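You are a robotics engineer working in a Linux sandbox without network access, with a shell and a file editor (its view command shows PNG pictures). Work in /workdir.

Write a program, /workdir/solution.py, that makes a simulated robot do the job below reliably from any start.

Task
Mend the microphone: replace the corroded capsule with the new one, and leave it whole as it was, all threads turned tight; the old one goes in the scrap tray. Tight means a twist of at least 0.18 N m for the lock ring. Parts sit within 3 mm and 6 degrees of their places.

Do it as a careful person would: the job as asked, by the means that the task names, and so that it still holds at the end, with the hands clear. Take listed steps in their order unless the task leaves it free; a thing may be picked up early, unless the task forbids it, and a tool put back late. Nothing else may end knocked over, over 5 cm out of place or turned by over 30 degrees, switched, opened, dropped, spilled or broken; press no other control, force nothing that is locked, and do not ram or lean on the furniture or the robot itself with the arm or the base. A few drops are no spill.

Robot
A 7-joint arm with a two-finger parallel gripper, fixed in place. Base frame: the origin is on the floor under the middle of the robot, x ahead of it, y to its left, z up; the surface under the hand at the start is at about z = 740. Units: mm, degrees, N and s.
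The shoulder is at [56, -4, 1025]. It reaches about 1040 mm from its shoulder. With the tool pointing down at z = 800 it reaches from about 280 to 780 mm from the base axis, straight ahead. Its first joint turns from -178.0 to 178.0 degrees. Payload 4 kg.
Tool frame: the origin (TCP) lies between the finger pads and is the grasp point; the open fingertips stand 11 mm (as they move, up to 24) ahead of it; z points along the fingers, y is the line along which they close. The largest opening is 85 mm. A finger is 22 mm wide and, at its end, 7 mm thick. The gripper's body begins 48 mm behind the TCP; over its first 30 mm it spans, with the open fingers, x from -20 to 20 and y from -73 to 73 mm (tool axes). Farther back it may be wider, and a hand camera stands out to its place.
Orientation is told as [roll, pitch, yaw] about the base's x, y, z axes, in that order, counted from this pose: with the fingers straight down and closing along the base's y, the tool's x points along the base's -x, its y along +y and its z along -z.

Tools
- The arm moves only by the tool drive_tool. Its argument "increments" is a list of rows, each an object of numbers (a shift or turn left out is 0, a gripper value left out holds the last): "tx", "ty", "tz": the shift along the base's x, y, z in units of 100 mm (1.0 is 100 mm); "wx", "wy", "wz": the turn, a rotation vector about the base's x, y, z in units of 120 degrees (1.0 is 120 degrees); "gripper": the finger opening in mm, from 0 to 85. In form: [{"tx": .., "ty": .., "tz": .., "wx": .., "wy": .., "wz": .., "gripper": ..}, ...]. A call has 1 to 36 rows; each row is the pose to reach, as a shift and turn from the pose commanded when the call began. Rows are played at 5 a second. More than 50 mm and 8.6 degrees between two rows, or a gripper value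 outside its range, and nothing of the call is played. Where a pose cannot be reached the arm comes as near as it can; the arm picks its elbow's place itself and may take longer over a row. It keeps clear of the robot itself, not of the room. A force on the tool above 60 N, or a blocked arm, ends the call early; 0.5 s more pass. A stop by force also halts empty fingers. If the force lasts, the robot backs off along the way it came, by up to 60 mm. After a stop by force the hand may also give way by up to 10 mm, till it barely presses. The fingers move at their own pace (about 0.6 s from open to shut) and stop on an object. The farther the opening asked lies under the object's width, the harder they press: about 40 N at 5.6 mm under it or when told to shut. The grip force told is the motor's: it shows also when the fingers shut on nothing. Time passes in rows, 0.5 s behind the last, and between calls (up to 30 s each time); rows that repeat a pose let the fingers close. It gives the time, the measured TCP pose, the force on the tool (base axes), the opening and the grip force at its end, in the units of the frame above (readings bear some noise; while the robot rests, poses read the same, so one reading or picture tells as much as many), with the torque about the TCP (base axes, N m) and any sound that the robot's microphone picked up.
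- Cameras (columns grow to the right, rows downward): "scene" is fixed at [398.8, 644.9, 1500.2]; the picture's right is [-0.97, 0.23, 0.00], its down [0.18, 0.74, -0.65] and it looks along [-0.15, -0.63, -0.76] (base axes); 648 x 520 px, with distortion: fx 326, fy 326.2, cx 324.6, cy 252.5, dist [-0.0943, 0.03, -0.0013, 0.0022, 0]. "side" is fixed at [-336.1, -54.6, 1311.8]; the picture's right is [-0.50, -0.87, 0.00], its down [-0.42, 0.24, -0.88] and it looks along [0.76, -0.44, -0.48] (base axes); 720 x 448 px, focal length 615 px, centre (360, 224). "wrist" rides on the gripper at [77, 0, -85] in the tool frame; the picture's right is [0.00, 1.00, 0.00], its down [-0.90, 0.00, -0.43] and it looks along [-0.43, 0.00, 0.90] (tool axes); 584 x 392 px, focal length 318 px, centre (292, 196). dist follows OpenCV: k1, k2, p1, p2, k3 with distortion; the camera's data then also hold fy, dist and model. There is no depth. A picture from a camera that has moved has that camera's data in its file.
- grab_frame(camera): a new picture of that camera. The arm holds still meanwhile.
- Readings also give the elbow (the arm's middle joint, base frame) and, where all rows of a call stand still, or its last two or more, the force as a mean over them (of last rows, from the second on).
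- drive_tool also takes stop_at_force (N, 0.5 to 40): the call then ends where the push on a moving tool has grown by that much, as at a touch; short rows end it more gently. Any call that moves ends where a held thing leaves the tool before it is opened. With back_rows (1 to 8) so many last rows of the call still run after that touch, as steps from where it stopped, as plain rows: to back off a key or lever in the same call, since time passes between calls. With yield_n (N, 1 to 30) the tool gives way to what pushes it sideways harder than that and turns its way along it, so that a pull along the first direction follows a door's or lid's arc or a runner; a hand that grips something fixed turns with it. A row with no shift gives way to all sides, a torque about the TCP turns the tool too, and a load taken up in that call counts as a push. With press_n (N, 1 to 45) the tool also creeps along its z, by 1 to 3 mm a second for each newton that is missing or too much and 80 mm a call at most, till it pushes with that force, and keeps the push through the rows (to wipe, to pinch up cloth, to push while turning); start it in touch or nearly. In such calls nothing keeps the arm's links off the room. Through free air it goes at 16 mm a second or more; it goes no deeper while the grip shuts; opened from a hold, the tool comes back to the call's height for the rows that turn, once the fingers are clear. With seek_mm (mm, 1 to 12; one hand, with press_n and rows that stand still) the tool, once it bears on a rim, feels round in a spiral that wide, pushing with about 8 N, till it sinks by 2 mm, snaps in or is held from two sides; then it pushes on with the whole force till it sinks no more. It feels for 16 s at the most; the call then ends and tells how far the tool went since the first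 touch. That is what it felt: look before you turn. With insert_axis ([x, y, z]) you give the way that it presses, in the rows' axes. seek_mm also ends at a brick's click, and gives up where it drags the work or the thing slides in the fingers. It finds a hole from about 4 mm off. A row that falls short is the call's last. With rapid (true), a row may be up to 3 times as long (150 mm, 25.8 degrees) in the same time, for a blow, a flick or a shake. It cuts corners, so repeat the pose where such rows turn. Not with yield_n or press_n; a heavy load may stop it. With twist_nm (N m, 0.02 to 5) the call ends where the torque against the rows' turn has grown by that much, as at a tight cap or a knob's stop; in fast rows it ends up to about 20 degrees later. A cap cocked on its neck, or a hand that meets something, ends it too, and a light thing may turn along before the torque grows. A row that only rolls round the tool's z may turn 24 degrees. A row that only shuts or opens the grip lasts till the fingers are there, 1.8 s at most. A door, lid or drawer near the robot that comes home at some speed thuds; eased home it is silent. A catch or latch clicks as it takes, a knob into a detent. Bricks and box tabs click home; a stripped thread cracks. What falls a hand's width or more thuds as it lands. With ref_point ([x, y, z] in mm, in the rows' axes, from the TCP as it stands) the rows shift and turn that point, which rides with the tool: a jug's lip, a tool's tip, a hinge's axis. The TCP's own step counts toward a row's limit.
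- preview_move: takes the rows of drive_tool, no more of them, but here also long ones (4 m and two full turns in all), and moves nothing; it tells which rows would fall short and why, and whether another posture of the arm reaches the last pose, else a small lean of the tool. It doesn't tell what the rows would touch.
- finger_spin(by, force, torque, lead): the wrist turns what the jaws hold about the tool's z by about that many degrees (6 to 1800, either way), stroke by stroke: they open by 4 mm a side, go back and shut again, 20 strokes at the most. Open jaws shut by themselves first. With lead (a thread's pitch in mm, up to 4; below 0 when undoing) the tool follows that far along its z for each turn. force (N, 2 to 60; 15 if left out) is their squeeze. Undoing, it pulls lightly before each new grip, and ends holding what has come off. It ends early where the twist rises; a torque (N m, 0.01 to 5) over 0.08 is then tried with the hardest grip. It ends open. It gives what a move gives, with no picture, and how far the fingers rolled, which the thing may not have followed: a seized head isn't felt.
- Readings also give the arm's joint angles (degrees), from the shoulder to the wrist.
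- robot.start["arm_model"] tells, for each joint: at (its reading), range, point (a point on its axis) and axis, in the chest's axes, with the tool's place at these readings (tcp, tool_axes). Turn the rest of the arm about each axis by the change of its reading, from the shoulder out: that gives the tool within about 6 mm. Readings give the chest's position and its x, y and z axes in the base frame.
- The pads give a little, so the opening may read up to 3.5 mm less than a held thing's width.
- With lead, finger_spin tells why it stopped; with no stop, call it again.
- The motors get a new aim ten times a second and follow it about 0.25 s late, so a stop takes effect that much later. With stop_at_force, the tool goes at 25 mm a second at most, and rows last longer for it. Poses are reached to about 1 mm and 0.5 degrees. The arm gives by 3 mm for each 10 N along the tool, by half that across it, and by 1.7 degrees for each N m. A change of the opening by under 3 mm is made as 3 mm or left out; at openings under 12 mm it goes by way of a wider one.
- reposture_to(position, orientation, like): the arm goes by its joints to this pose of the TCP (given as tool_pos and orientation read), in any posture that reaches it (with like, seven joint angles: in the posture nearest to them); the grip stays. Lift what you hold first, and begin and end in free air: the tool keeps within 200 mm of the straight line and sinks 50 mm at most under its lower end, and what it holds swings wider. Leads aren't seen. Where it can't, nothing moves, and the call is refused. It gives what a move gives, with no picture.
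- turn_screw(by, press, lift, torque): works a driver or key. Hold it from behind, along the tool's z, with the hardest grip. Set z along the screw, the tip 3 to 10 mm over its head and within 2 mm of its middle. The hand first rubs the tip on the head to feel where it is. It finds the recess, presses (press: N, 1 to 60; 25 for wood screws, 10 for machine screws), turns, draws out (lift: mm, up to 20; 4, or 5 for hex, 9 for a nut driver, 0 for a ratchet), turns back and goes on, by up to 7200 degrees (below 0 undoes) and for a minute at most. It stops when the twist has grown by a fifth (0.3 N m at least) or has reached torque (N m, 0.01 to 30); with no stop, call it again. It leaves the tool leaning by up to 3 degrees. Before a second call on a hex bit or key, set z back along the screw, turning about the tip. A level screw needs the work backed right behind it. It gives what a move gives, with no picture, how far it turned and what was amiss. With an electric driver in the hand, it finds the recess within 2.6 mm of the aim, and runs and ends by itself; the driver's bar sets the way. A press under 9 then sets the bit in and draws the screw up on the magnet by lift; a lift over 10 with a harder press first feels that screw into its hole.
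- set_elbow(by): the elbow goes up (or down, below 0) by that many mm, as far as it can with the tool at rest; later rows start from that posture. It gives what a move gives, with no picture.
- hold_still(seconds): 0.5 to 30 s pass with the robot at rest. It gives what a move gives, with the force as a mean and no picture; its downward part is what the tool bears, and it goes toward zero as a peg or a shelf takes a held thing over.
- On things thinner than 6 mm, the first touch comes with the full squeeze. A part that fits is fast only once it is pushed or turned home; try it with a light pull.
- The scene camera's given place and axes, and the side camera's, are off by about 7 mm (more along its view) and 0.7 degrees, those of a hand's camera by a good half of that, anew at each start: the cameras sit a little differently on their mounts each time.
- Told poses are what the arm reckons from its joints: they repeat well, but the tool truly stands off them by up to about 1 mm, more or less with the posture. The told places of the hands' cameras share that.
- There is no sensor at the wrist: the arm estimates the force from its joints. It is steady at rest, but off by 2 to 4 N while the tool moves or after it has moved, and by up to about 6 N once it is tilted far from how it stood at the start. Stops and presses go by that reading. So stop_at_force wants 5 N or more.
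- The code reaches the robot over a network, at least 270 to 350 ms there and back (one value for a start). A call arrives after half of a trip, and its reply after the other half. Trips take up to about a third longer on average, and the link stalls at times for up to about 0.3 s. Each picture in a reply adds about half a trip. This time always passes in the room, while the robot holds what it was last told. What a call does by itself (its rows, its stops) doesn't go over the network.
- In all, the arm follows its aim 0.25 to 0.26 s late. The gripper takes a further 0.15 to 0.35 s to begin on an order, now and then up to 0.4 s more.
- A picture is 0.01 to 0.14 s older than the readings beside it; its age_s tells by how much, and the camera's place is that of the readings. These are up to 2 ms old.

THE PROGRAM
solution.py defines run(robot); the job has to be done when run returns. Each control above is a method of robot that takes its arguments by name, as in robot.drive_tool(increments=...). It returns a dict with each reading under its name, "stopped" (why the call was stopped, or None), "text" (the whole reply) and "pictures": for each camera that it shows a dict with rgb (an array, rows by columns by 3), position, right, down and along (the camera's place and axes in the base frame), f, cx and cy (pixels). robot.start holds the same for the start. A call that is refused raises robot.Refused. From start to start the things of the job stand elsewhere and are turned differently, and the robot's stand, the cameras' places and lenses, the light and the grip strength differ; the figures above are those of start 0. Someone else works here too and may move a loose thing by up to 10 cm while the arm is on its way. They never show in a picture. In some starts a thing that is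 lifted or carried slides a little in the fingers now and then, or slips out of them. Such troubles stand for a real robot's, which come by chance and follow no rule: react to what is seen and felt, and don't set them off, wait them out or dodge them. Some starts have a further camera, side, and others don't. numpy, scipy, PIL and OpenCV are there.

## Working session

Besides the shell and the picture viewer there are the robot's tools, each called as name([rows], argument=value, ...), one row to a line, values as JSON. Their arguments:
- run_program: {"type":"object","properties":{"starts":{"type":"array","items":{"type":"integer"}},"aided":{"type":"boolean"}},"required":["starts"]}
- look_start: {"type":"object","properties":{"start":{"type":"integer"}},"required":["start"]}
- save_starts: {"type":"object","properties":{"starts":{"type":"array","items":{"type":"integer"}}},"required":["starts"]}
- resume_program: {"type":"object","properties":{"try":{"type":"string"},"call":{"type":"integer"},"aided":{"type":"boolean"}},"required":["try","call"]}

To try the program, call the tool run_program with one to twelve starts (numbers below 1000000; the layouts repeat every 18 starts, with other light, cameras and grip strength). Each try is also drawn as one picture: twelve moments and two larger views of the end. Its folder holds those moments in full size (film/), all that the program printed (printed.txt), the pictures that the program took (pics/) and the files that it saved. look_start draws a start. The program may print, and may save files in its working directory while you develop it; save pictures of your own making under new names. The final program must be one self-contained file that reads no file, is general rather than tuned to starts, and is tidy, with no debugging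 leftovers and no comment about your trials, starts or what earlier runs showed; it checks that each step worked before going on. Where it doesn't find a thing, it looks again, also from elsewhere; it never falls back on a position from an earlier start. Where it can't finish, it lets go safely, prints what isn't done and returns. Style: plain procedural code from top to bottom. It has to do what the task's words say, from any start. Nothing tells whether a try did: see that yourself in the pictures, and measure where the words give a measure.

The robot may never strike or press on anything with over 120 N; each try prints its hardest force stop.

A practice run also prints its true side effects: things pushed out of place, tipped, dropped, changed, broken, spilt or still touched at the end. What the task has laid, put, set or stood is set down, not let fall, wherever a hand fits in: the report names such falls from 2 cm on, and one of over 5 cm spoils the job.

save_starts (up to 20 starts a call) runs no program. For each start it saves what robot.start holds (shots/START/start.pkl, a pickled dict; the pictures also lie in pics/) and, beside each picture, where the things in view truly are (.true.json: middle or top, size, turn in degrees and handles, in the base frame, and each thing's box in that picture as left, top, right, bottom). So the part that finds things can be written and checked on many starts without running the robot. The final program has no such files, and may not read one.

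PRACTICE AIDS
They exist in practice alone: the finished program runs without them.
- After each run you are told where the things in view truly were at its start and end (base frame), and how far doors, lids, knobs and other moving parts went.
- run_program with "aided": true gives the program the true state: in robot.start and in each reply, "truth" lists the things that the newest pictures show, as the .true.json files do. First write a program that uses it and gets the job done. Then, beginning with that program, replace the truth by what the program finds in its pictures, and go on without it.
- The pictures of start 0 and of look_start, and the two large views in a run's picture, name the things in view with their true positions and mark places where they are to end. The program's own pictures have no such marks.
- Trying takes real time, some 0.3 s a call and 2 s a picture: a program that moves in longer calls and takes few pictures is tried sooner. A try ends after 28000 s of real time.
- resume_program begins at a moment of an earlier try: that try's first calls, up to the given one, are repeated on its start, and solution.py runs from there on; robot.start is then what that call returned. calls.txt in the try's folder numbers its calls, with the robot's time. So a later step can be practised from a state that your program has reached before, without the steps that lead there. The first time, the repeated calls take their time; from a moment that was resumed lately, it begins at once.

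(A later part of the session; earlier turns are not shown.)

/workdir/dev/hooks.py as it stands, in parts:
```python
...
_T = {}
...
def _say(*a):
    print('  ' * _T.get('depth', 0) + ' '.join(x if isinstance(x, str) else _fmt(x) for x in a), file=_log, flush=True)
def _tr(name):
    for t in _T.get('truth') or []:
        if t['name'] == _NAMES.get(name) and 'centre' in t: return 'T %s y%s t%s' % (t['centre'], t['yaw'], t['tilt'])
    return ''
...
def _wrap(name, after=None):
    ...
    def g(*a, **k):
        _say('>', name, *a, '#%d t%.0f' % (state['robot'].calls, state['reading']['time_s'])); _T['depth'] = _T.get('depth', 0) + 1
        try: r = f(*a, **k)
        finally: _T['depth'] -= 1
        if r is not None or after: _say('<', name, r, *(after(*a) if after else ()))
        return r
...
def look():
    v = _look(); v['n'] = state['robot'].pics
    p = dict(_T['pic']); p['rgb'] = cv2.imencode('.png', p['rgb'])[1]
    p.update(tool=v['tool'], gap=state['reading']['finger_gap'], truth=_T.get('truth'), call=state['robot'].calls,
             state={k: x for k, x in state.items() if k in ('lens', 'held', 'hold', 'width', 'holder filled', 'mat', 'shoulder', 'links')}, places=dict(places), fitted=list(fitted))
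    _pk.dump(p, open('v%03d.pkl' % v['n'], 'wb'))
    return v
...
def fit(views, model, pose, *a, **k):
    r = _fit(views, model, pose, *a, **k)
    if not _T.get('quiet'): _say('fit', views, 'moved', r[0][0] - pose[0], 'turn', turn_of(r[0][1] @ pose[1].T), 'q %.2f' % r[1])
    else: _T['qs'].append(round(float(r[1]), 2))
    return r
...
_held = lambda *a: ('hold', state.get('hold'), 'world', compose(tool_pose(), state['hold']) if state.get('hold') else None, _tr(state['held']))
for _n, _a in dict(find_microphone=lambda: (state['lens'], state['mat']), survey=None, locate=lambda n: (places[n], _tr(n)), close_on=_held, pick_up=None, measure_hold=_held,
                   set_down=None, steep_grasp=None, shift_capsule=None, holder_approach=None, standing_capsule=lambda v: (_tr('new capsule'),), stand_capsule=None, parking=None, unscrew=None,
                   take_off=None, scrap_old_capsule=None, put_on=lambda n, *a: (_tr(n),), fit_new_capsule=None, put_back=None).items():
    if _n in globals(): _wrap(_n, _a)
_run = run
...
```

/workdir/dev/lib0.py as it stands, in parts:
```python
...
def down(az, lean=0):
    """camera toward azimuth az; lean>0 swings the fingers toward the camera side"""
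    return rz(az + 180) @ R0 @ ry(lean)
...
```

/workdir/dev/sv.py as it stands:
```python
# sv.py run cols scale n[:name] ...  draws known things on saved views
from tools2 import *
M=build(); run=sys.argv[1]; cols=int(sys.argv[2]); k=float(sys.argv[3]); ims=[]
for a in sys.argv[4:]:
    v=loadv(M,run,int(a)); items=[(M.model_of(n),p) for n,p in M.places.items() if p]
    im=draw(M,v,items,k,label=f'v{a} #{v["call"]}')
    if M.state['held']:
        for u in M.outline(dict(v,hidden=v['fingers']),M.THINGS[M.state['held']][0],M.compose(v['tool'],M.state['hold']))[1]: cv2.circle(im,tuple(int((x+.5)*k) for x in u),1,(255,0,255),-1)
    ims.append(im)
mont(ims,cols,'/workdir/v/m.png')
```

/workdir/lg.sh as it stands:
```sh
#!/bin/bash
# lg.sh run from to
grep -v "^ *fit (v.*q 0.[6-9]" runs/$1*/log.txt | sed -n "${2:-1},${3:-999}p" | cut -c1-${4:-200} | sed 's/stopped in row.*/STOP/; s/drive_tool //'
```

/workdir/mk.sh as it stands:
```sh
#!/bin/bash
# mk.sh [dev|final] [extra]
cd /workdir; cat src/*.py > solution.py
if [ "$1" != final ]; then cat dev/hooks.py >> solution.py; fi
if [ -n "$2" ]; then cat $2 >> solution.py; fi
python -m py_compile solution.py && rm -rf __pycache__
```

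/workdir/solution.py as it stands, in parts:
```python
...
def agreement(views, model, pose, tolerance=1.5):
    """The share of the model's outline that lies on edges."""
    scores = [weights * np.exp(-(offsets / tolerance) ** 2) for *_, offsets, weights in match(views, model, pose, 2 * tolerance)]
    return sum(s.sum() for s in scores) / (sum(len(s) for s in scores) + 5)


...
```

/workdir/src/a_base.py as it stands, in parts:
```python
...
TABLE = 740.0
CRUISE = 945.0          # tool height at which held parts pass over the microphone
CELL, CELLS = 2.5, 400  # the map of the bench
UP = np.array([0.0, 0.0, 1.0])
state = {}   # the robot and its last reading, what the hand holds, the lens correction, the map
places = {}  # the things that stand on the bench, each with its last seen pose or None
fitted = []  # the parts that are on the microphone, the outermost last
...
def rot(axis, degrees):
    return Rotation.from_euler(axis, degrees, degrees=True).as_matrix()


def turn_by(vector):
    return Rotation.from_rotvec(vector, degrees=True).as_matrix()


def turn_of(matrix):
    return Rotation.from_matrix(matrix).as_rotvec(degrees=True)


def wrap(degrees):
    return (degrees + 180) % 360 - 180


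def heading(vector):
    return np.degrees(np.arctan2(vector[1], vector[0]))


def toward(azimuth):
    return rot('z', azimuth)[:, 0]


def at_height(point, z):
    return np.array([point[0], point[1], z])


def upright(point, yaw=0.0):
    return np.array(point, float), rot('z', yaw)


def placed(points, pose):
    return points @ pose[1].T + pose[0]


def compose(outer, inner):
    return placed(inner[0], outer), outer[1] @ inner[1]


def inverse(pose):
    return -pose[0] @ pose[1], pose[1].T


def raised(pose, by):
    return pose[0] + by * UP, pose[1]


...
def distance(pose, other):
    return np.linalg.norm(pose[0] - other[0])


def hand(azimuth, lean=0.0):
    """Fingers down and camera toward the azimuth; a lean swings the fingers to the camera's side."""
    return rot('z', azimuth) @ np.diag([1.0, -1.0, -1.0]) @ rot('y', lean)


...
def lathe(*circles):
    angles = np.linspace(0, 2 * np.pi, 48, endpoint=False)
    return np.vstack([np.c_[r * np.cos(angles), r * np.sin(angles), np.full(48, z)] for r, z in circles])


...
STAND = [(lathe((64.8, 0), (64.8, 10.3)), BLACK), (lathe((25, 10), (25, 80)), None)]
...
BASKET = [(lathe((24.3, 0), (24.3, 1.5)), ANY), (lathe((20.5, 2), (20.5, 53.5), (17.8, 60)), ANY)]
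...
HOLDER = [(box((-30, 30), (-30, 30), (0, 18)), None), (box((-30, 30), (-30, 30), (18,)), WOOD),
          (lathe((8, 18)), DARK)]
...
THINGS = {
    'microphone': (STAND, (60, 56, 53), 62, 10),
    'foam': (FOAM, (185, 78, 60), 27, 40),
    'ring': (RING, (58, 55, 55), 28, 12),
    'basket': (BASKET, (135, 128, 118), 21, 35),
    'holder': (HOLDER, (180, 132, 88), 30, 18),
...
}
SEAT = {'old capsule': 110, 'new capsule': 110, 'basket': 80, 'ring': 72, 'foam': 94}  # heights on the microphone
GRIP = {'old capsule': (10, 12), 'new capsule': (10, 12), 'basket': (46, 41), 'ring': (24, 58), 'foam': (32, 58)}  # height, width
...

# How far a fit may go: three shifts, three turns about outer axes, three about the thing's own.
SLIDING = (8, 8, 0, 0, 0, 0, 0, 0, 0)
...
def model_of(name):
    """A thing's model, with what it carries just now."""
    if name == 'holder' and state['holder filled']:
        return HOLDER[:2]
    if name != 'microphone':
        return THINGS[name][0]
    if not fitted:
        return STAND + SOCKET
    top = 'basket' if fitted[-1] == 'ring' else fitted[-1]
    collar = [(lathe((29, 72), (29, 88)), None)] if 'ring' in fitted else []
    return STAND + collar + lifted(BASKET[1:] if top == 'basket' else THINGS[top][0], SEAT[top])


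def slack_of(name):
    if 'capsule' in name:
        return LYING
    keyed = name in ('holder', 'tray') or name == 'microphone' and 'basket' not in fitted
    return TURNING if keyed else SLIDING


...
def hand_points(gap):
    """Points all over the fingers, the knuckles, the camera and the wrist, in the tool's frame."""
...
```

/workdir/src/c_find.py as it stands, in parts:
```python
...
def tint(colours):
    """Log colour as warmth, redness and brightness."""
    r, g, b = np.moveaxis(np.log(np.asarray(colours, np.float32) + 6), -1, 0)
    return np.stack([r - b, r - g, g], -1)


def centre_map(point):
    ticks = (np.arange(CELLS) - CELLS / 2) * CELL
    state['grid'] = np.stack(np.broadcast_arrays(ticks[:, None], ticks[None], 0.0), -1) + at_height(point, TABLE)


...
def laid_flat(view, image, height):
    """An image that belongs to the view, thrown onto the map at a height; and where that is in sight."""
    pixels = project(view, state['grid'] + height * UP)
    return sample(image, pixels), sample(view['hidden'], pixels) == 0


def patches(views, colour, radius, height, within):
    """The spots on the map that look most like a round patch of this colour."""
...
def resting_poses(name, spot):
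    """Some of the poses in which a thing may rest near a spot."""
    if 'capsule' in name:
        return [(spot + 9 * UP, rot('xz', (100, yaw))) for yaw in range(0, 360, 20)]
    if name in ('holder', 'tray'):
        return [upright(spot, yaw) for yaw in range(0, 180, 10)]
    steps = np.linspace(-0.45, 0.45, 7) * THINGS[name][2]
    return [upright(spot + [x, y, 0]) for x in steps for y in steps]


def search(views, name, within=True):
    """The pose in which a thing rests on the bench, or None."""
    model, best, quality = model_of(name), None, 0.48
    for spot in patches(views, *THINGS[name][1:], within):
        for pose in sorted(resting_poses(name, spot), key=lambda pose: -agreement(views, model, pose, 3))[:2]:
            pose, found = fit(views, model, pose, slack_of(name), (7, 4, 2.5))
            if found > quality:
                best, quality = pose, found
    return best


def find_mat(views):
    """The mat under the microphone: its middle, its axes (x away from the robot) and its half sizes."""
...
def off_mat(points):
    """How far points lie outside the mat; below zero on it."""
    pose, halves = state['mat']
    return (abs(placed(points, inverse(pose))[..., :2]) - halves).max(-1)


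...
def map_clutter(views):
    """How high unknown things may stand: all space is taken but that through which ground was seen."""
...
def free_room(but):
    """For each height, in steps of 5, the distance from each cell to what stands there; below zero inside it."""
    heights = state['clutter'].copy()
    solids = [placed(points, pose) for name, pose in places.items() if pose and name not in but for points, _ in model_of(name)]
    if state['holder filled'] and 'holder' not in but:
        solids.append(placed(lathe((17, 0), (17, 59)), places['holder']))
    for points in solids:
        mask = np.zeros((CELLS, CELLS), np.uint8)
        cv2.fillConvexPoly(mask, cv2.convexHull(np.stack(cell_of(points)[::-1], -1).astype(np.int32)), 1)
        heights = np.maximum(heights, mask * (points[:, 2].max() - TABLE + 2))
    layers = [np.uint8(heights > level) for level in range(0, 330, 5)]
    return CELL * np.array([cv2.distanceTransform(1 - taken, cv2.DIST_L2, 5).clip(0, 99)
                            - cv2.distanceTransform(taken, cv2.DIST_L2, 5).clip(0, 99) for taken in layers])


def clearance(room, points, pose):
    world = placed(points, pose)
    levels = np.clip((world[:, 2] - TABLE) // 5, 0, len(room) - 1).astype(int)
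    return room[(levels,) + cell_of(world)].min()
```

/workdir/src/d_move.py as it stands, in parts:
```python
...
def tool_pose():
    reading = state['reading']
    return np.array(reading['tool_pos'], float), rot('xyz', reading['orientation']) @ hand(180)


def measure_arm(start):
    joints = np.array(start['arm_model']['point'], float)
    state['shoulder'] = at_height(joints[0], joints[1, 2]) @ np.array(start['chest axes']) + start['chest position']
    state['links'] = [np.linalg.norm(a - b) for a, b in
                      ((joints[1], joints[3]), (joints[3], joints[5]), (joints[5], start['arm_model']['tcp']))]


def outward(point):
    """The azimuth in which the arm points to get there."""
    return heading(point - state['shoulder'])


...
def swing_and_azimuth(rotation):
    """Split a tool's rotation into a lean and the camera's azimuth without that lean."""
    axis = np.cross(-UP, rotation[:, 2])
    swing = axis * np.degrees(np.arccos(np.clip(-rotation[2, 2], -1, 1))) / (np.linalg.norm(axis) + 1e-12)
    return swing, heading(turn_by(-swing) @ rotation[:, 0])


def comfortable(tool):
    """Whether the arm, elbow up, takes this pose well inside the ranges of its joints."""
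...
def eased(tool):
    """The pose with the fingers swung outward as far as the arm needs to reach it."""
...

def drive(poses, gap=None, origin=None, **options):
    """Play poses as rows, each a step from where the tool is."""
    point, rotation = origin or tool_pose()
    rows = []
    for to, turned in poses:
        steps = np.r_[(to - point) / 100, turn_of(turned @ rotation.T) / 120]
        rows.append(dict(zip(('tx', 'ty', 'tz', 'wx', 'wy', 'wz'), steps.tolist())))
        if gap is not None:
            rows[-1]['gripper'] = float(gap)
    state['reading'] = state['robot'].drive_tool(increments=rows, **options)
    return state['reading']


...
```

```bash
cd /workdir
cd src && python - <<'E'
s=open('a_base.py').read()
i=s.index("SEAT = {"); j=s.index("# How far a fit may go")
s=s[:i]+'''
# For each part: the height of its seat on the microphone, how far above that it is clear of what
# it fits over, how far above its origin it is gripped, its width there and the opening asked.
SEAT = {'old capsule': 110, 'new capsule': 110, 'basket': 80, 'ring': 72, 'foam': 94}
ENTRY = {'old capsule': 10, 'new capsule': 10, 'basket': 47, 'ring': 68, 'foam': 46}
GRIP = {'old capsule': 10, 'new capsule': 10, 'basket': 46, 'ring': 24, 'foam': 32}
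WIDTH = {'old capsule': 12, 'new capsule': 12, 'basket': 41, 'ring': 57, 'foam': 56}
SQUEEZE = {'old capsule': 0, 'new capsule': 0, 'basket': 0, 'ring': 0, 'foam': 53}
IN_HOLDER = 42  # the height of a capsule's middle when it stands in the holder

'''+s[j:]
s=s.replace('''    if name == 'holder' and state['holder filled']:
        return HOLDER[:2]
''','')
open('a_base.py','w').write(s)

s=open('c_find.py').read()
s=s.replace('''    if state['holder filled'] and 'holder' not in but:
        solids.append(placed(lathe((17, 0), (17, 59)), places['holder']))
''','')
s=s.replace('''    if 'capsule' in name:
        return [(spot''','''    if name == 'new capsule' and places['holder'] and distance(upright(spot), places['holder']) < 20:
        return [upright(spot + [x, y, IN_HOLDER], yaw) for x in (-2, 2) for y in (-2, 2) for yaw in range(0, 180, 12)]
    if 'capsule' in name:
        return [(spot''')
s=s.replace('''    for spot in patches(views, *THINGS[name][1:], within):
''','''    spots = list(patches(views, *THINGS[name][1:], within))
    if name == 'new capsule' and places['holder']:
        spots.append(places['holder'][0])
    for spot in spots:
''')
open('c_find.py','w').write(s)

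s=open('d_move.py').read()
s=s[:s.index('def drive(')]+'''def note(reading, aim=None):
    """Keep a reading, and with it the commanded pose as the mean of what the last readings tell of it."""
    state['reading'] = reading
    now = tool_pose()
    if aim is None or distance(aim, now) > 2.5:
        state['aim'], state['calls'] = now, 1
    else:
        state['calls'] += 1
        share = 1 / min(state['calls'], 8)
        state['aim'] = aim[0] + share * (now[0] - aim[0]), turn_by(share * turn_of(now[1] @ aim[1].T)) @ aim[1]
    return reading


def drive(poses, gap=None, origin=None, **options):
    """Play poses as rows, each a step from the commanded pose."""
    point, rotation = origin or state['aim']
    rows = []
    for to, turned in poses:
        steps = np.r_[(to - point) / 100, turn_of(turned @ rotation.T) / 120]
        rows.append(dict(zip(('tx', 'ty', 'tz', 'wx', 'wy', 'wz'), steps.tolist())))
        if gap is not None:
            rows[-1]['gripper'] = float(gap)
    reading = state['robot'].drive_tool(increments=rows, **options)
    return note(reading, None if reading['stopped'] or 'press_n' in options else poses[-1])


def move(goal, step=30.0, turn_step=7.0, **options):
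    """A short, straight move."""
    point, rotation = state['aim']
    shift, turn = goal[0] - point, turn_of(goal[1] @ rotation.T)
    count = int(np.clip(np.ceil(max(np.linalg.norm(shift) / step, np.linalg.norm(turn) / turn_step)), 1, 36))
    return drive([(point + share * shift, turn_by(share * turn) @ rotation)
                  for share in np.arange(1, count + 1) / count], **options)


def rise(by, **options):
    return move(raised(state['aim'], by), **options)


def roll(by, **options):
    return move((state['aim'][0], rot('z', by) @ state['aim'][1]), **options)


def set_gap(gap):
    return drive([state['aim']] * 3, gap)


def travel(goal, gap=None):
    """Go up, across with the hand upright and the wrist turning within its range, and down to the goal."""
    start = state['aim']
    (swing, azimuth), (last_swing, last_azimuth) = swing_and_azimuth(start[1]), swing_and_azimuth(goal[1])
    joint = state['reading']['joint angles'][6]
    first = np.r_[start[0], swing, joint + wrap(azimuth - outward(start[0]) - joint)]
    last = np.r_[goal[0], last_swing, wrap(last_azimuth - outward(goal[0]))]
    stops = [first, last]
    if np.linalg.norm(last[:2] - first[:2]) > 20 or np.linalg.norm(last[3:] - first[3:]) > 15:
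        above, over = (np.r_[stop[:2], max(stop[2], CRUISE), stop[3:]] for stop in stops)
        level = np.r_[1, 1, 1, 0, 0, 0, 1] if np.linalg.norm(last_swing - swing) > 30 or abs(last[6] - first[6]) > 60 else 1
        stops = [first, above, above * level, over * level, over, last]
    poses = [start]
    for stop, following in zip(stops, stops[1:]):
        way = np.linspace(stop, following, int(np.linalg.norm((following - stop) * ([0.2] * 3 + [1] * 4))) + 2)
        way = [eased((at[:3], turn_by(at[3:6]) @ hand(outward(at[:3]) + at[6]))) for at in way]
        for here, ahead in zip(way, way[1:]):
            if distance(ahead, poses[-1]) > 40 or np.linalg.norm(turn_of(ahead[1] @ poses[-1][1].T)) > 8:
                poses.append(here)
        poses.append(way[-1])
    for done in range(0, len(poses) - 1, 20):
        if drive(poses[done + 1:done + 21], gap, poses[done])['stopped']:
            raise RuntimeError('the arm was stopped on its way: ' + state['reading']['stopped'])


def descend(goal, beyond=0.0):
    """Feel down to the goal, and slowly beyond it; tell how far above the goal the tool ends."""
    if not beyond or state['aim'][0][2] - goal[0][2] < 9 or not move(raised(goal, 6), stop_at_force=8)['stopped']:
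        move(raised(goal, -beyond), 2.0 if beyond else 30.0, stop_at_force=7)
    return tool_pose()[0][2] - goal[0][2]
'''
open('d_move.py','w').write(s)
E
cat > e_job.py <<'E'


# ---------------------------------------------------------------- keeping track of the bench

def look_from(point, azimuth, lean=0.0):
    travel((point, hand(azimuth, lean)))
    return look()


def overview(pose, spread=1.0):
    """High pictures of the bench around a pose whose x points away from the robot."""
    spots = [(-90, -210 * spread, 360), (40, 0, 360), (-110, 150 * spread, 360)]
    if (state['aim'][0] - pose[0]) @ pose[1][:, 1] > 0:
        spots.reverse()
    return [look_from(placed(np.array(spot), pose), heading(pose[1][:, 0]), 25) for spot in spots]


def find_microphone():
    """Look along the bench for the microphone, and learn from it how the camera sits on the hand."""
    first, model, lens_slack = outward(state['aim'][0]), model_of('microphone'), (4, 4, 4, 0.5, 0.5, 0.5)
    for turn in (0, 30, -30, 60, -60, 95, -95, 130, -130):
        state['lens'] = np.zeros(6)
        azimuth = np.clip(first + turn, -160, 160)
        view = look_from(at_height(state['shoulder'] + 430 * toward(azimuth), TABLE + 400), azimuth, 25)
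        centre_map(view['position'])
        pose = search([view], 'microphone')
        if not pose:
            continue
        azimuth = outward(pose[0])
        views = overview(upright(pose[0], azimuth))
        pose, quality = fit(views, model, pose, SLIDING, (12, 7, 4, 2.5), lens_slack)
        if quality < 0.55:
            continue
        state['lens'] = np.zeros(6)
        near = [look_from(pose[0] + height * UP + aside * toward(azimuth + twist + 90), azimuth + twist, lean)
                for twist, height, aside, lean in ((0, 220, 0, 25), (45, 280, 70, 0), (135, 205, 0, 0),
                                                   (-45, 205, 0, 0), (-135, 280, -70, 0))]
        pose, quality = fit(near, model, pose, SLIDING, (14, 8, 4, 2.5), lens_slack)
        if quality > 0.7:
            places['microphone'] = pose
            centre_map(pose[0])
            find_mat(views)
            centre_map(state['mat'][0][0])
            return
    raise RuntimeError('the microphone was not found')


def survey(spread=1.0):
    """Find every thing anew and map what stands around."""
    views = state['views'] = overview(state['mat'][0], spread)
    for name, pose in places.items():
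        if not pose or fit(views, model_of(name), pose, slack_of(name), (4, 2.5))[1] < 0.5:
            places[name] = search(views, name, off_mat(state['grid']) < 160 * spread) or pose
    map_clutter(views)


def refit(views, name):
    """Bring a thing's pose up to date; tell whether it is still about where it was."""
    pose, model = places[name], model_of(name)
    if name == 'microphone' and 'basket' not in fitted:
        pose = fit(views, STAND, pose, SLIDING)[0]
        pose = max((upright(pose[0], yaw) for yaw in range(0, 180, 6)), key=lambda pose: agreement(views, model[2:], pose, 2))
    pose, quality = fit(views, model, pose, slack_of(name), (9, 5, 2.5, 2.5))
    if quality < 0.5 or distance(pose, places[name]) > 10:
        return False
    places[name] = pose
    return True


def locate(name, both_sides=False):
    """Measure a thing's pose from just above it, and search for it if it is not where it was."""
    for spread in (1.0, 1.0, 1.7, 0.3, None):
        if places[name]:
            spot = places[name][0]
            top = max(points[:, 2].max() for points, _ in model_of(name))
            height = TABLE + top + 42 if name == 'microphone' and not state['held'] else CRUISE
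            side = 90 if state['reading']['joint angles'][6] > 0 else -90
            views = [look_from(at_height(spot, height), outward(spot) + twist)
                     for twist in ((side, -side) if both_sides or spread != 1 else (0,))]
            if refit(views, name):
                return views
        if spread:
            survey(spread)
    raise RuntimeError(f'the {name} was not found')


def spots_on_mat(margin, spacing):
    spots = state['grid'][::spacing, ::spacing].reshape(-1, 3)
    return spots[off_mat(spots) < -margin]


def workable(tool):
    return comfortable(tool) and comfortable(raised(tool, 50))


def best_of(choices, lack):
    """The choice with the highest score, which comes first in it."""
    if not choices:
        raise RuntimeError(lack)
    return max(choices, key=lambda choice: choice[0])


# ---------------------------------------------------------------- holding things

def gripping(width):
    reading = state['reading']
    return abs(reading['finger_gap'] - width) < 4.5 and reading['finger_force'] > 1.5


def close_on(name, pose, tool, width):
    """Go down around a thing and grip it; on a miss, open and go back up."""
    opening = state['reading']['finger_gap']
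    move(raised(tool, state['aim'][0][2] - tool[0][2]))
    if descend(tool) < 2.5:
        set_gap(SQUEEZE[name])
        if gripping(width):
            point, rotation = compose(inverse(state['aim']), pose)
            state.update(held=name, hold=(point * [1, 0, 1], rotation), width=width)
            return True
        set_gap(opening)
    rise(50)
    return False


def pick_up(name, tool, opening, width):
    """Take a thing off the bench, after a last look from just above it."""
    grasp = compose(inverse(places[name]), tool)
    travel(raised(tool, 45), opening)
    pose, quality = fit([look()], model_of(name), places[name], slack_of(name)[:6] + (0, 0, 0))
    if quality < 0.4 or distance(pose, places[name]) > 5 or not close_on(name, pose, compose(pose, grasp), width):
        return False
    del places[name]
    return True


def carry(tool):
    """Travel with the held thing; tell whether it is still in the hand."""
    travel(tool)
    if not gripping(state['width']):
        places[state['held']], state['held'] = None, None
        set_gap(85)
    return bool(state['held'])


def measure_hold(view, slack):
    """See how the held thing sits between the fingers."""
    point, rotation = view['tool']
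    view = dict(view, hidden=view['fingers'], position=(view['position'] - point) @ rotation, axes=rotation.T @ view['axes'])
    pose, quality = fit([view], model_of(state['held']), state['hold'], slack, (10, 6, 4, 2.5))
    if quality > 0.45:
        state['hold'] = pose


def let_go(opening):
    set_gap(opening)
    state['held'] = None
    rise(50)


def set_down(tool, opening):
    """Lower the held thing onto the bench, where the tool's pose would leave it, and let go."""
    name = state['held']
    if carry(raised(tool, 20)):
        descend(tool, 6)
        point, rotation = compose(state['aim'], state['hold'])
        height, tilt = (9, 100) if 'capsule' in name else (0, 0)
        places[name] = at_height(point, TABLE + height), rot('xz', (tilt, heading(rotation[:, 0])))
        let_go(opening)


def parking(name):
    """The tool's pose that sets a part down on a free spot of the mat."""
    room, points, choices = free_room([]), hand_points(WIDTH[name] + 22), []
    for spot in spots_on_mat(45, 8):
        around = clearance(room, lathe((30, 2)), upright(spot))
        for twist in (0, -45, 45, -90, 90):
            tool = spot + GRIP[name] * UP, hand(outward(spot) + twist)
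            if around > 5 and workable(tool):
                margin = min(around, clearance(room, points, tool) + 10, 35)
                choices.append((margin - distance(upright(spot), places['microphone']) / 15 - abs(twist) / 45, tool))
    return best_of(choices, f'there is no room for the {name}')[1]


# ---------------------------------------------------------------- loose capsules

def standing(pose):
    return pose[1][2, 2] > 0.9


def capsule_grasp(pose, turn, lean, along):
    """The tool's pose around a lying capsule, fingertips just off the bench, so far along it from its disc."""
    pins = heading(-pose[1][:, 2])
    rotation = hand(pins + turn, lean)
    aside = -6.5 * lean / 55
    depth = (6.5 - (11 - abs(aside)) * np.sin(np.radians(abs(lean)))) / np.cos(np.radians(lean))
    return pose[0] + along * toward(pins) - rotation @ [aside, 0, 23.2 - depth], rotation


def steep_grasp(room, pose):
    """The roomiest way to take a lying capsule from above: the tool's pose, the opening and the width."""
    choices = []
    for along, opening, width, turns in ((0, 46, 33, (-15, 0, 15)), (0, 40, 33, (0,)), (26, 36, 24, (0,))):
        points = hand_points(opening)
        tips = points[:, 2] > 0
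        for turn in [side + turn for side in (0, 180) for turn in turns]:
            for lean in range(-30, 31, 10):
                tool = capsule_grasp(pose, turn, lean, along)
                if workable(tool):
                    margin = min(clearance(room, points[tips], tool) + 6, clearance(room, points[~tips], tool), 16)
                    choices.append((margin + opening / 6 - abs(lean) / 10 - abs(wrap(2 * turn)) / 15, tool, opening, width))
    return best_of(choices, 'a capsule lies out of reach')[1:]


def face_grasps(pose):
    """The two ways to take a standing capsule by its faces."""
    return [(pose[0] + GRIP['new capsule'] * UP, hand(heading(pose[1][:, 0]) + side)) for side in (0, 180)]


def roomy_spot(room, pose, hold):
    """A pose in which to lay the new capsule so that it can be taken aslant."""
    points, choices = hand_points(46), []
    for spot in spots_on_mat(35, 10):
        around = clearance(room, lathe((40, -8)), upright(at_height(spot, pose[0][2])))
        for yaw in range(0, 360, 20) if around > 0 else ():
            there = at_height(spot, pose[0][2]), rot('z', yaw) @ pose[1]
            tools = capsule_grasp(there, 0, 55, 0), compose(there, inverse(hold))
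            if all(workable(tool) for tool in tools):
                margin = min([30, around + 10] + [clearance(room, points, tool) for tool in tools])
                choices.append((margin - distance(there, places['holder']) / 40, there))
    return best_of(choices, 'there is no room to turn the new capsule up')[1]


def pose_in_holder(room, hold):
    """The pose, standing in the holder, that leaves most room for the hand that brings the capsule."""
    points, choices = hand_points(50), []
    for yaw in range(0, 360, 10):
        pose = upright(places['holder'][0] + IN_HOLDER * UP, yaw)
        tool = compose(pose, inverse(hold))
        if workable(tool):
            later = max(clearance(room, points, each) for each in face_grasps(pose))
            choices.append((min(clearance(room, points, tool), 25) + min(later - 8, 0), pose))
    return best_of([choice for choice in choices if choice[0] > -15], 'there is no room at the holder')[1]


def stand_capsule():
    """Get the new capsule to stand in its holder, pins down."""
    for _ in range(8):
        close = locate('new capsule', not (places['new capsule'] and standing(places['new capsule'])))
        pose = places['new capsule']
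        if standing(pose):
            return
        map_clutter(close + state['views'])
        room = free_room(['new capsule'])
        tool = capsule_grasp(pose, 0, 55, 0)
        if not workable(tool) or clearance(room, hand_points(46), tool) < 10:
            tool, opening, width = steep_grasp(room, pose)
            there = roomy_spot(room, pose, compose(inverse(tool), pose))
            if pick_up('new capsule', tool, opening, width):
                set_down(compose(there, inverse(state['hold'])), 46)
            continue
        locate('holder')
        goal = pose_in_holder(room, compose(inverse(tool), pose))
        if not pick_up('new capsule', tool, 46, 33) or not carry(raised(compose(goal, inverse(state['hold'])), 35)):
            continue
        measure_hold(look(), (3, 0.5, 3, 0, 5, 0, 0, 5, 0))
        final = compose(goal, inverse(state['hold']))
        move(raised(final, 20))
        if descend(final, 5) < 4:
            places['new capsule'] = goal
            let_go(50)
        else:
            set_down(compose(pose, inverse(state['hold'])), 46)
    raise RuntimeError('the new capsule could not be stood up')


# ---------------------------------------------------------------- the parts of the microphone

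def seat_of(name):
    point, rotation = raised(places['microphone'], SEAT[name])
    return point, rotation if 'capsule' in name else np.eye(3)


def least_twisted(tools):
    return min(tools, key=lambda tool: abs(wrap(heading(tool[1][:, 0]) - outward(tool[0]))))


def grip_fitted(name):
    """Grip a part that is on the microphone."""
    for _ in range(3):
        locate('microphone')
        pose = seat_of(name)
        tool = least_twisted(face_grasps(pose)) if 'capsule' in name else (pose[0] + GRIP[name] * UP, hand(outward(pose[0])))
        travel((at_height(tool[0], state['aim'][0][2]), tool[1]), WIDTH[name] + 24)
        if close_on(name, pose, tool, WIDTH[name]):
            return
    raise RuntimeError(f'the {name} could not be gripped')


def lift_off(name):
    """Draw the held part straight up until it is clear of the microphone."""
    if rise(ENTRY[name] + 12, stop_at_force=12)['stopped']:
        raise RuntimeError(f'the {name} does not come off')
    fitted.remove(name)


def unscrew():
    """Loosen the ring while pressing the microphone onto the mat, then spin it off."""
    rise(-7)
    roll(60)
    rise(7)
    for _ in range(4):
        if note(state['robot'].finger_spin(by=-1800, force=30, lead=-1))['finger_force'] > 10:
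            return
    raise RuntimeError('the ring does not come off its thread')


def screw_tight():
    for _ in range(3):
        if note(state['robot'].finger_spin(by=900, force=20, lead=1, torque=0.25))['stopped']:
            set_gap(0)
            rise(-5)
            tight = roll(-36, turn_step=1.5, twist_nm=0.3)['stopped']
            rise(3)
            if tight:
                return
    raise RuntimeError('the ring does not get tight')


def take_off(name):
    survey()
    tool = parking(name)
    grip_fitted(name)
    if name == 'ring':
        unscrew()
    lift_off(name)
    set_down(tool, WIDTH[name] + 22)


def in_tray():
    views = locate('tray')
    inside = (abs(placed(state['grid'], inverse(places['tray']))[..., :2]) < [48, 38]).all(-1)
    flat, seen = laid_flat(views[0], tint(views[0]['image']), 14)
    return (inside & seen & (flat[..., 0] < 0.7)).sum() * CELL ** 2 > 200


def scrap_old_capsule():
    locate('tray')
    grip_fitted('old capsule')
    rise(25, step=2)
    lift_off('old capsule')
    spot = places['tray'][0] + (37.5 + GRIP['old capsule']) * UP
    tool = eased(raised(least_twisted([(spot, hand(heading(places['tray'][1][:, 1]) + side)) for side in (0, 180)]), 30))
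    if carry(tool):
        descend(raised(tool, -30), 15)
        let_go(40)
    if not in_tray():
        raise RuntimeError('the old capsule is not in the tray')


def bring_down(name):
    """Bring the held part down onto the microphone; tell how far above its seat it came to rest."""
    seat = seat_of(name)
    tools = [compose((seat[0], rot('z', side) @ seat[1]), inverse(state['hold'])) for side in (0, 180)]
    tool = tools[0] if 'capsule' not in name and comfortable(tools[0]) else least_twisted(tools)
    if not carry(raised(tool, ENTRY[name] + 25)):
        return None
    hold = state['hold']
    measure_hold(look(), (3, 0.5, 3, 0, 5, 0, 0, 0, 0))
    state['hold'] = hold
    move(raised(tool, ENTRY[name] + 8))
    return descend(raised(tool, ENTRY[name] * ('capsule' in name)), 4)


def part_error(name):
    views = locate('microphone', True)
    seat = seat_of(name)
    model = BASKET[1:] if name == 'basket' else THINGS[name][0]
    pose, quality = fit(views, model, seat, (1, 1, 4, 2, 2, 0, 0, 0, 0), (12, 7, 4, 2.5))
    return distance(pose, seat), quality


def fit_new_capsule():
    locate('microphone', True)
    stand_capsule()
    room, points = free_room(['new capsule']), hand_points(32)
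    tool = best_of([(min(clearance(room, points, tool), 15) - abs(wrap(heading(tool[1][:, 0]) - outward(tool[0]))) / 90, tool)
                    for tool in face_grasps(places['new capsule']) if workable(tool)], 'the holder is out of reach')[1]
    if not pick_up('new capsule', tool, 32, 12):
        raise RuntimeError('miss')
    bring_down('new capsule')
    for force in (20, 32, 45):
        if 'snap' in drive([state['aim']] * 10, press_n=force)['text']:
            break
    rise(state['reading']['ft_force'][2] / 2)
    fitted.append('new capsule')
    let_go(40)
    part_error('new capsule')


def put_back(name):
    locate(name)
    room, points, pose = free_room([name]), hand_points(WIDTH[name] + 22), places[name]
    tools = [(pose[0] + GRIP[name] * UP, hand(outward(pose[0]) + twist)) for twist in (0, -45, 45, -90, 90, -135, 135)]
    tool = best_of([(min(clearance(room, points, tool), 15), tool) for tool in tools if workable(tool)], f'the {name} is out of reach')[1]
    if not pick_up(name, tool, WIDTH[name] + 22, WIDTH[name]):
        raise RuntimeError('miss')
    bring_down(name)
    if name == 'ring':
        screw_tight()
    fitted.append(name)
    let_go(WIDTH[name] + 22)
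    part_error(name)


def begin(robot):
    state.update(robot=robot, lens=np.zeros(6), held=None)
    places.clear()
    places.update(dict.fromkeys(('microphone', 'holder', 'tray', 'new capsule')))
    fitted[:] = ['old capsule', 'basket', 'ring', 'foam']
    note(robot.start)
    measure_arm(robot.start)


def run(robot):
    begin(robot)
    find_microphone()
    survey()
    stand_capsule()
    for name in ('foam', 'ring', 'basket'):
        take_off(name)
    scrap_old_capsule()
    fit_new_capsule()
    for name in ('basket', 'ring', 'foam'):
        put_back(name)
    rise(120)
E
cd /workdir; python - <<'E'
s=open('dev/hooks.py').read()
i=s.index("for _n, _a in dict("); j=s.index("    if _n in globals()")
s=s[:i]+"""for _n, _a in dict(find_microphone=lambda: (state['lens'], state['mat']), survey=None, locate=lambda n, *a: (places[n], _tr(n)), close_on=lambda *a: _held() + ('gap', state['reading']['finger_gap'], state['reading']['finger_force']), measure_hold=_held,
                   set_down=None, steep_grasp=None, roomy_spot=None, pose_in_holder=None, stand_capsule=None, parking=None, unscrew=None, screw_tight=None, in_tray=lambda: (_tr('old capsule'),), part_error=lambda n: (_tr(n),),
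                   take_off=None, scrap_old_capsule=None, bring_down=lambda n, *a: (_tr(n),), fit_new_capsule=None, put_back=None, best_of=None).items():
"""+s[j:]
s=s.replace("""        _say('>', name, *a, '#%d""","""        if name not in ('best_of', 'close_on', 'measure_hold', 'steep_grasp', 'roomy_spot', 'pose_in_holder', 'parking'): _say('>', name, *a, '#%d""").replace("""state['reading']['time_s'])); _T['depth'] = _T.get('depth', 0) + 1""","""state['reading']['time_s']))
        _T['depth'] = _T.get('depth', 0) + 1""")
s=s.replace("'holder filled', ","").replace("steep_grasp=None, roomy_spot=None, pose_in_holder=None, ","").replace("parking=None, ","")
open('dev/hooks.py','w').write(s)
E
cat > dev/x1.py <<'E'
def _run(robot):
    begin(robot)
    find_microphone()
    _T['verbose'] = True
    take_off('foam')
    put_back('foam')
E
./mk.sh dev dev/x1.py
```

```text
(no output)
```

run_program(starts=[2], aided=true)

```text
start 2: the program ran to its end; ended at 112 s after 54 calls; force stops 0; side effects: none; picture: runs/016_start2/film.png
truly, at the start (base frame, mm): studio microphone middle [107.0, -651.0, 783.0], turned 163.0 degrees; foam windshield middle [107.0, -651.0, 862.0], turned 163.0 degrees; capsule middle [164.0, -522.0, 750.0], turned -143.0 degrees; lock ring middle [107.0, -651.0, 820.0], turned 163.0 degrees; scrap tray top [275.0, -635.0, 744.0], turned 0.0 degrees; terminal nut middle [360.0, -400.0, 748.0], turned 180.0 degrees
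truly, at the end (base frame, mm): studio microphone middle [107.0, -651.0, 783.0], turned 163.0 degrees; foam windshield middle [107.0, -651.0, 863.0], turned 162.0 degrees; capsule middle [164.0, -522.0, 750.0], turned -143.0 degrees; lock ring middle [107.0, -651.0, 820.0], turned 163.0 degrees; scrap tray top [275.0, -635.0, 744.0], turned 0.0 degrees; leaflet middle [120.0, -841.0, 873.0], turned 180.0 degrees; capsule holder middle [-30.0, -625.0, 749.0], turned -180.0 degrees; scrap tray middle [275.0, -635.0, 751.0], turned 180.0 degrees; screening can middle [360.0, -660.0, 769.0], turned -180.0 degrees; label middle [-175.0, -686.0, 815.0], turned 180.0 degrees; pointer knob middle [360.0, -590.0, 748.0], turned -180.0 degrees; label feeder middle [-175.0, -726.0, 777.0], turned 180.0 degrees; fuse cap middle [360.0, -525.0, 753.0], turned 180.0 degrees; drive middle [-190.0, -597.0, 748.0], turned -178.0 degrees; screening can middle [430.0, -660.0, 769.0], turned -180.0 degrees; terminal nut middle [360.0, -460.0, 748.0], turned 180.0 degrees
truly, parts that move: mailer left inner wall turns from 90 (shut) to 0 (open) degrees: 0 at the start, 0 to 0 on the way, 0 at the end; mailer left wall top turns from 90 (shut) to 0 (open) degrees: 0 at the start, 0 to 0 on the way, 0 at the end
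calls 54 pics 17 sim 111.3 real 72
```

```bash
cd /workdir; ./lg.sh 016 1 120 170
```

```text
> find_microphone #0 t0
  search microphone <[ 101.9 -648.2  740. ] yaw 0.0 tilt 0.0> [0.87, 0.87, 0.2, 0.19, 0.11] T [107.0, -651.0, 783.0] y163.0 t0
< find_microphone None [-3.5  3.7  0.   0.8 -0.2 -0.2] (<[ 123.5 -535.8  740. ] yaw -90.0 tilt 0.0>, [185.  201.2])
> take_off foam #19 t39
  > survey #19 t39
    #20 {} t 44.90 [273.0, -425.3, 1099.8] F [0.0, -0.8, -1.2] Mz 0.18 gap 85.10 [] 
    #21 {} t 46.70 [273.6, -425.6, 1100.4] F [0.1, -1.8, -1.3] Mz -0.04 gap 85.10 [] 
    #23 {} t 50.00 [122.7, -575.9, 1100.3] F [0.6, -0.8, -0.8] Mz -0.07 gap 85.10 [] 
    #25 {} t 53.40 [-86.2, -445.3, 1100.7] F [0.7, -2.4, -1.8] Mz -0.01 gap 85.10 [] 
    search holder <[ -29.4 -624.9  740. ] yaw 90.1 tilt 0.0> [0.93, 0.93, 0.17, 0.17] T [-30.0, -625.0, 749.0] y-180.0 t0
    search tray <[ 274.7 -633.6  740. ] yaw 179.9 tilt 0.0> [0.75, 0.75] 
    search new capsule <[ 157.7 -514.3  749. ] yaw -141.1 tilt 79.1> [0.73, 0.73, 0.34, 0.33, 0.32] T [164.0, -522.0, 750.0] y-143.0 t100
  < best_of (25.23, <[  43.5 -535.8  772. ] yaw -136.8 tilt 0.0>)
  > locate microphone #26 t53
    #27 {} t 58.80 [107.6, -651.2, 933.3] F [-0.5, -0.2, 0.7] Mz -0.12 gap 85.10 [] 
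  < locate (v13) <[ 107.  -650.8  740. ] yaw 0.0 tilt 0.0> T [107.0, -651.0, 783.0] y163.0 t0
  #29 {} t 60.70 [106.7, -651.4, 932.6] F [-0.1, 0.7, -0.5] Mz 0.00 gap 80.60 [] 
    #30 {} t 61.70 [106.8, -651.4, 932.7] F [0.0, 0.8, -0.2] Mz 0.00 gap 80.60 [] 
    #31 {'stop_at_force': 7} t 65.20 [106.8, -650.6, 866.2] F [-0.5, 0.5, 0.0] Mz 0.16 gap 80.60 [] 
    #32 {} t 67.20 [106.8, -650.5, 866.1] F [-0.8, 1.1, 0.5] Mz 0.14 gap 58.10 [] 
  < close_on True hold <[ 0.1 -0.  32. ] yaw -85.8 tilt 0.0> world <[ 106.8 -650.6  834.1] yaw 0.0 tilt 0.0> T [107.0, -651.0, 863.0] y163.0 t0 gap 58.10 21.80
  #33 {'stop_at_force': 12} t 70.30 [107.3, -650.3, 924.7] F [0.4, 0.6, -2.6] Mz -0.13 gap 58.10 [] 
  > set_down <[  43.5 -535.8  772. ] yaw -136.8 tilt 0.0> 78 #33 t70
    #34 {} t 73.90 [43.5, -536.0, 791.7] F [-0.5, 0.2, 0.0] Mz 0.07 gap 58.10 [] 
    #35 {'stop_at_force': 8} t 75.30 [43.3, -536.1, 777.7] F [-0.7, 0.4, 0.8] Mz 0.15 gap 58.10 [] 
    #36 {'stop_at_force': 7} t 77.50 [43.4, -536.6, 771.9] F [0.1, 0.6, 1.3] Mz -0.01 gap 58.10 [] STOP
    #37 {} t 79.40 [43.4, -536.3, 771.9] F [0.2, 0.8, 0.6] Mz 0.00 gap 77.90 [] 
    #38 {} t 80.60 [43.7, -535.7, 822.0] F [-0.5, 0.3, -1.7] Mz -0.06 gap 77.90 [] 
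> put_back foam #38 t81
  > locate foam #38 t81
    #39 {} t 84.00 [43.0, -536.1, 944.6] F [0.5, -0.6, -0.4] Mz -0.08 gap 77.90 [] 
  < locate (v14) <[  43.4 -536.5  740. ] yaw -51.0 tilt 0.0> T [43.0, -537.0, 768.0] y112.0 t0
  < best_of (15, <[  43.4 -536.5  772. ] yaw -91.8 tilt 0.0>)
  #41 {} t 86.30 [43.3, -536.2, 816.7] F [-1.6, 0.4, 0.8] Mz 0.05 gap 77.90 [] 
    #43 {} t 87.80 [43.3, -536.0, 816.7] F [-1.1, 0.3, 0.4] Mz 0.03 gap 77.90 [] 
    #44 {'stop_at_force': 7} t 90.40 [42.9, -536.1, 772.2] F [0.6, 0.0, 0.3] Mz 0.08 gap 77.90 [] 
    #45 {} t 92.20 [43.1, -536.1, 772.7] F [0.7, -0.4, 1.4] Mz 0.08 gap 53.60 [] 
  < close_on True hold <[ 0.  -0.  32.1] yaw -40.8 tilt 0.0> world <[  43.1 -536.2  740.6] yaw -50.9 tilt 0.1> T [43.0, -537.0, 768.0] y112.0 t0 gap 53.60 1.60
  > bring_down foam #45 t92
    #46 {} t 96.00 [107.7, -650.4, 936.9] F [0.5, 1.2, 1.0] Mz 0.07 gap 53.60 [] 
    #47 {} t 98.00 [107.4, -650.6, 937.1] F [-0.9, -0.2, -1.5] Mz 0.09 gap 85.10 [] 
  < bring_down None T [107.0, -651.0, 863.0] y162.0 t0
  #48 {} t 99.80 [107.4, -650.6, 937.0] F [-0.8, -0.1, -1.6] Mz 0.09 gap 78.30 [] 
  #49 {} t 101.00 [106.7, -650.3, 986.6] F [-0.3, -0.4, -0.5] Mz -0.01 gap 78.30 [] 
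  > part_error foam #49 t101
    > locate microphone True #49 t101
      #50 {} t 103.90 [106.8, -650.8, 932.7] F [1.4, 0.8, 0.2] Mz 0.02 gap 78.30 [] 
      #52 {} t 109.10 [107.0, -651.0, 945.7] F [-1.0, 0.8, -0.8] Mz 0.11 gap 78.30 [] 
      #53 {} t 111.30 [106.9, -650.4, 932.9] F [-0.5, 0.6, 0.4] Mz -0.10 gap 78.30 [] 
    < locate (v16, v17) <[ 106.9 -650.6  740. ] yaw 0.0 tilt 0.0> T [107.0, -651.0, 783.0] y163.0 t0
  < part_error (0.11, 0.78) T [107.0, -651.0, 863.0] y162.0 t0
```

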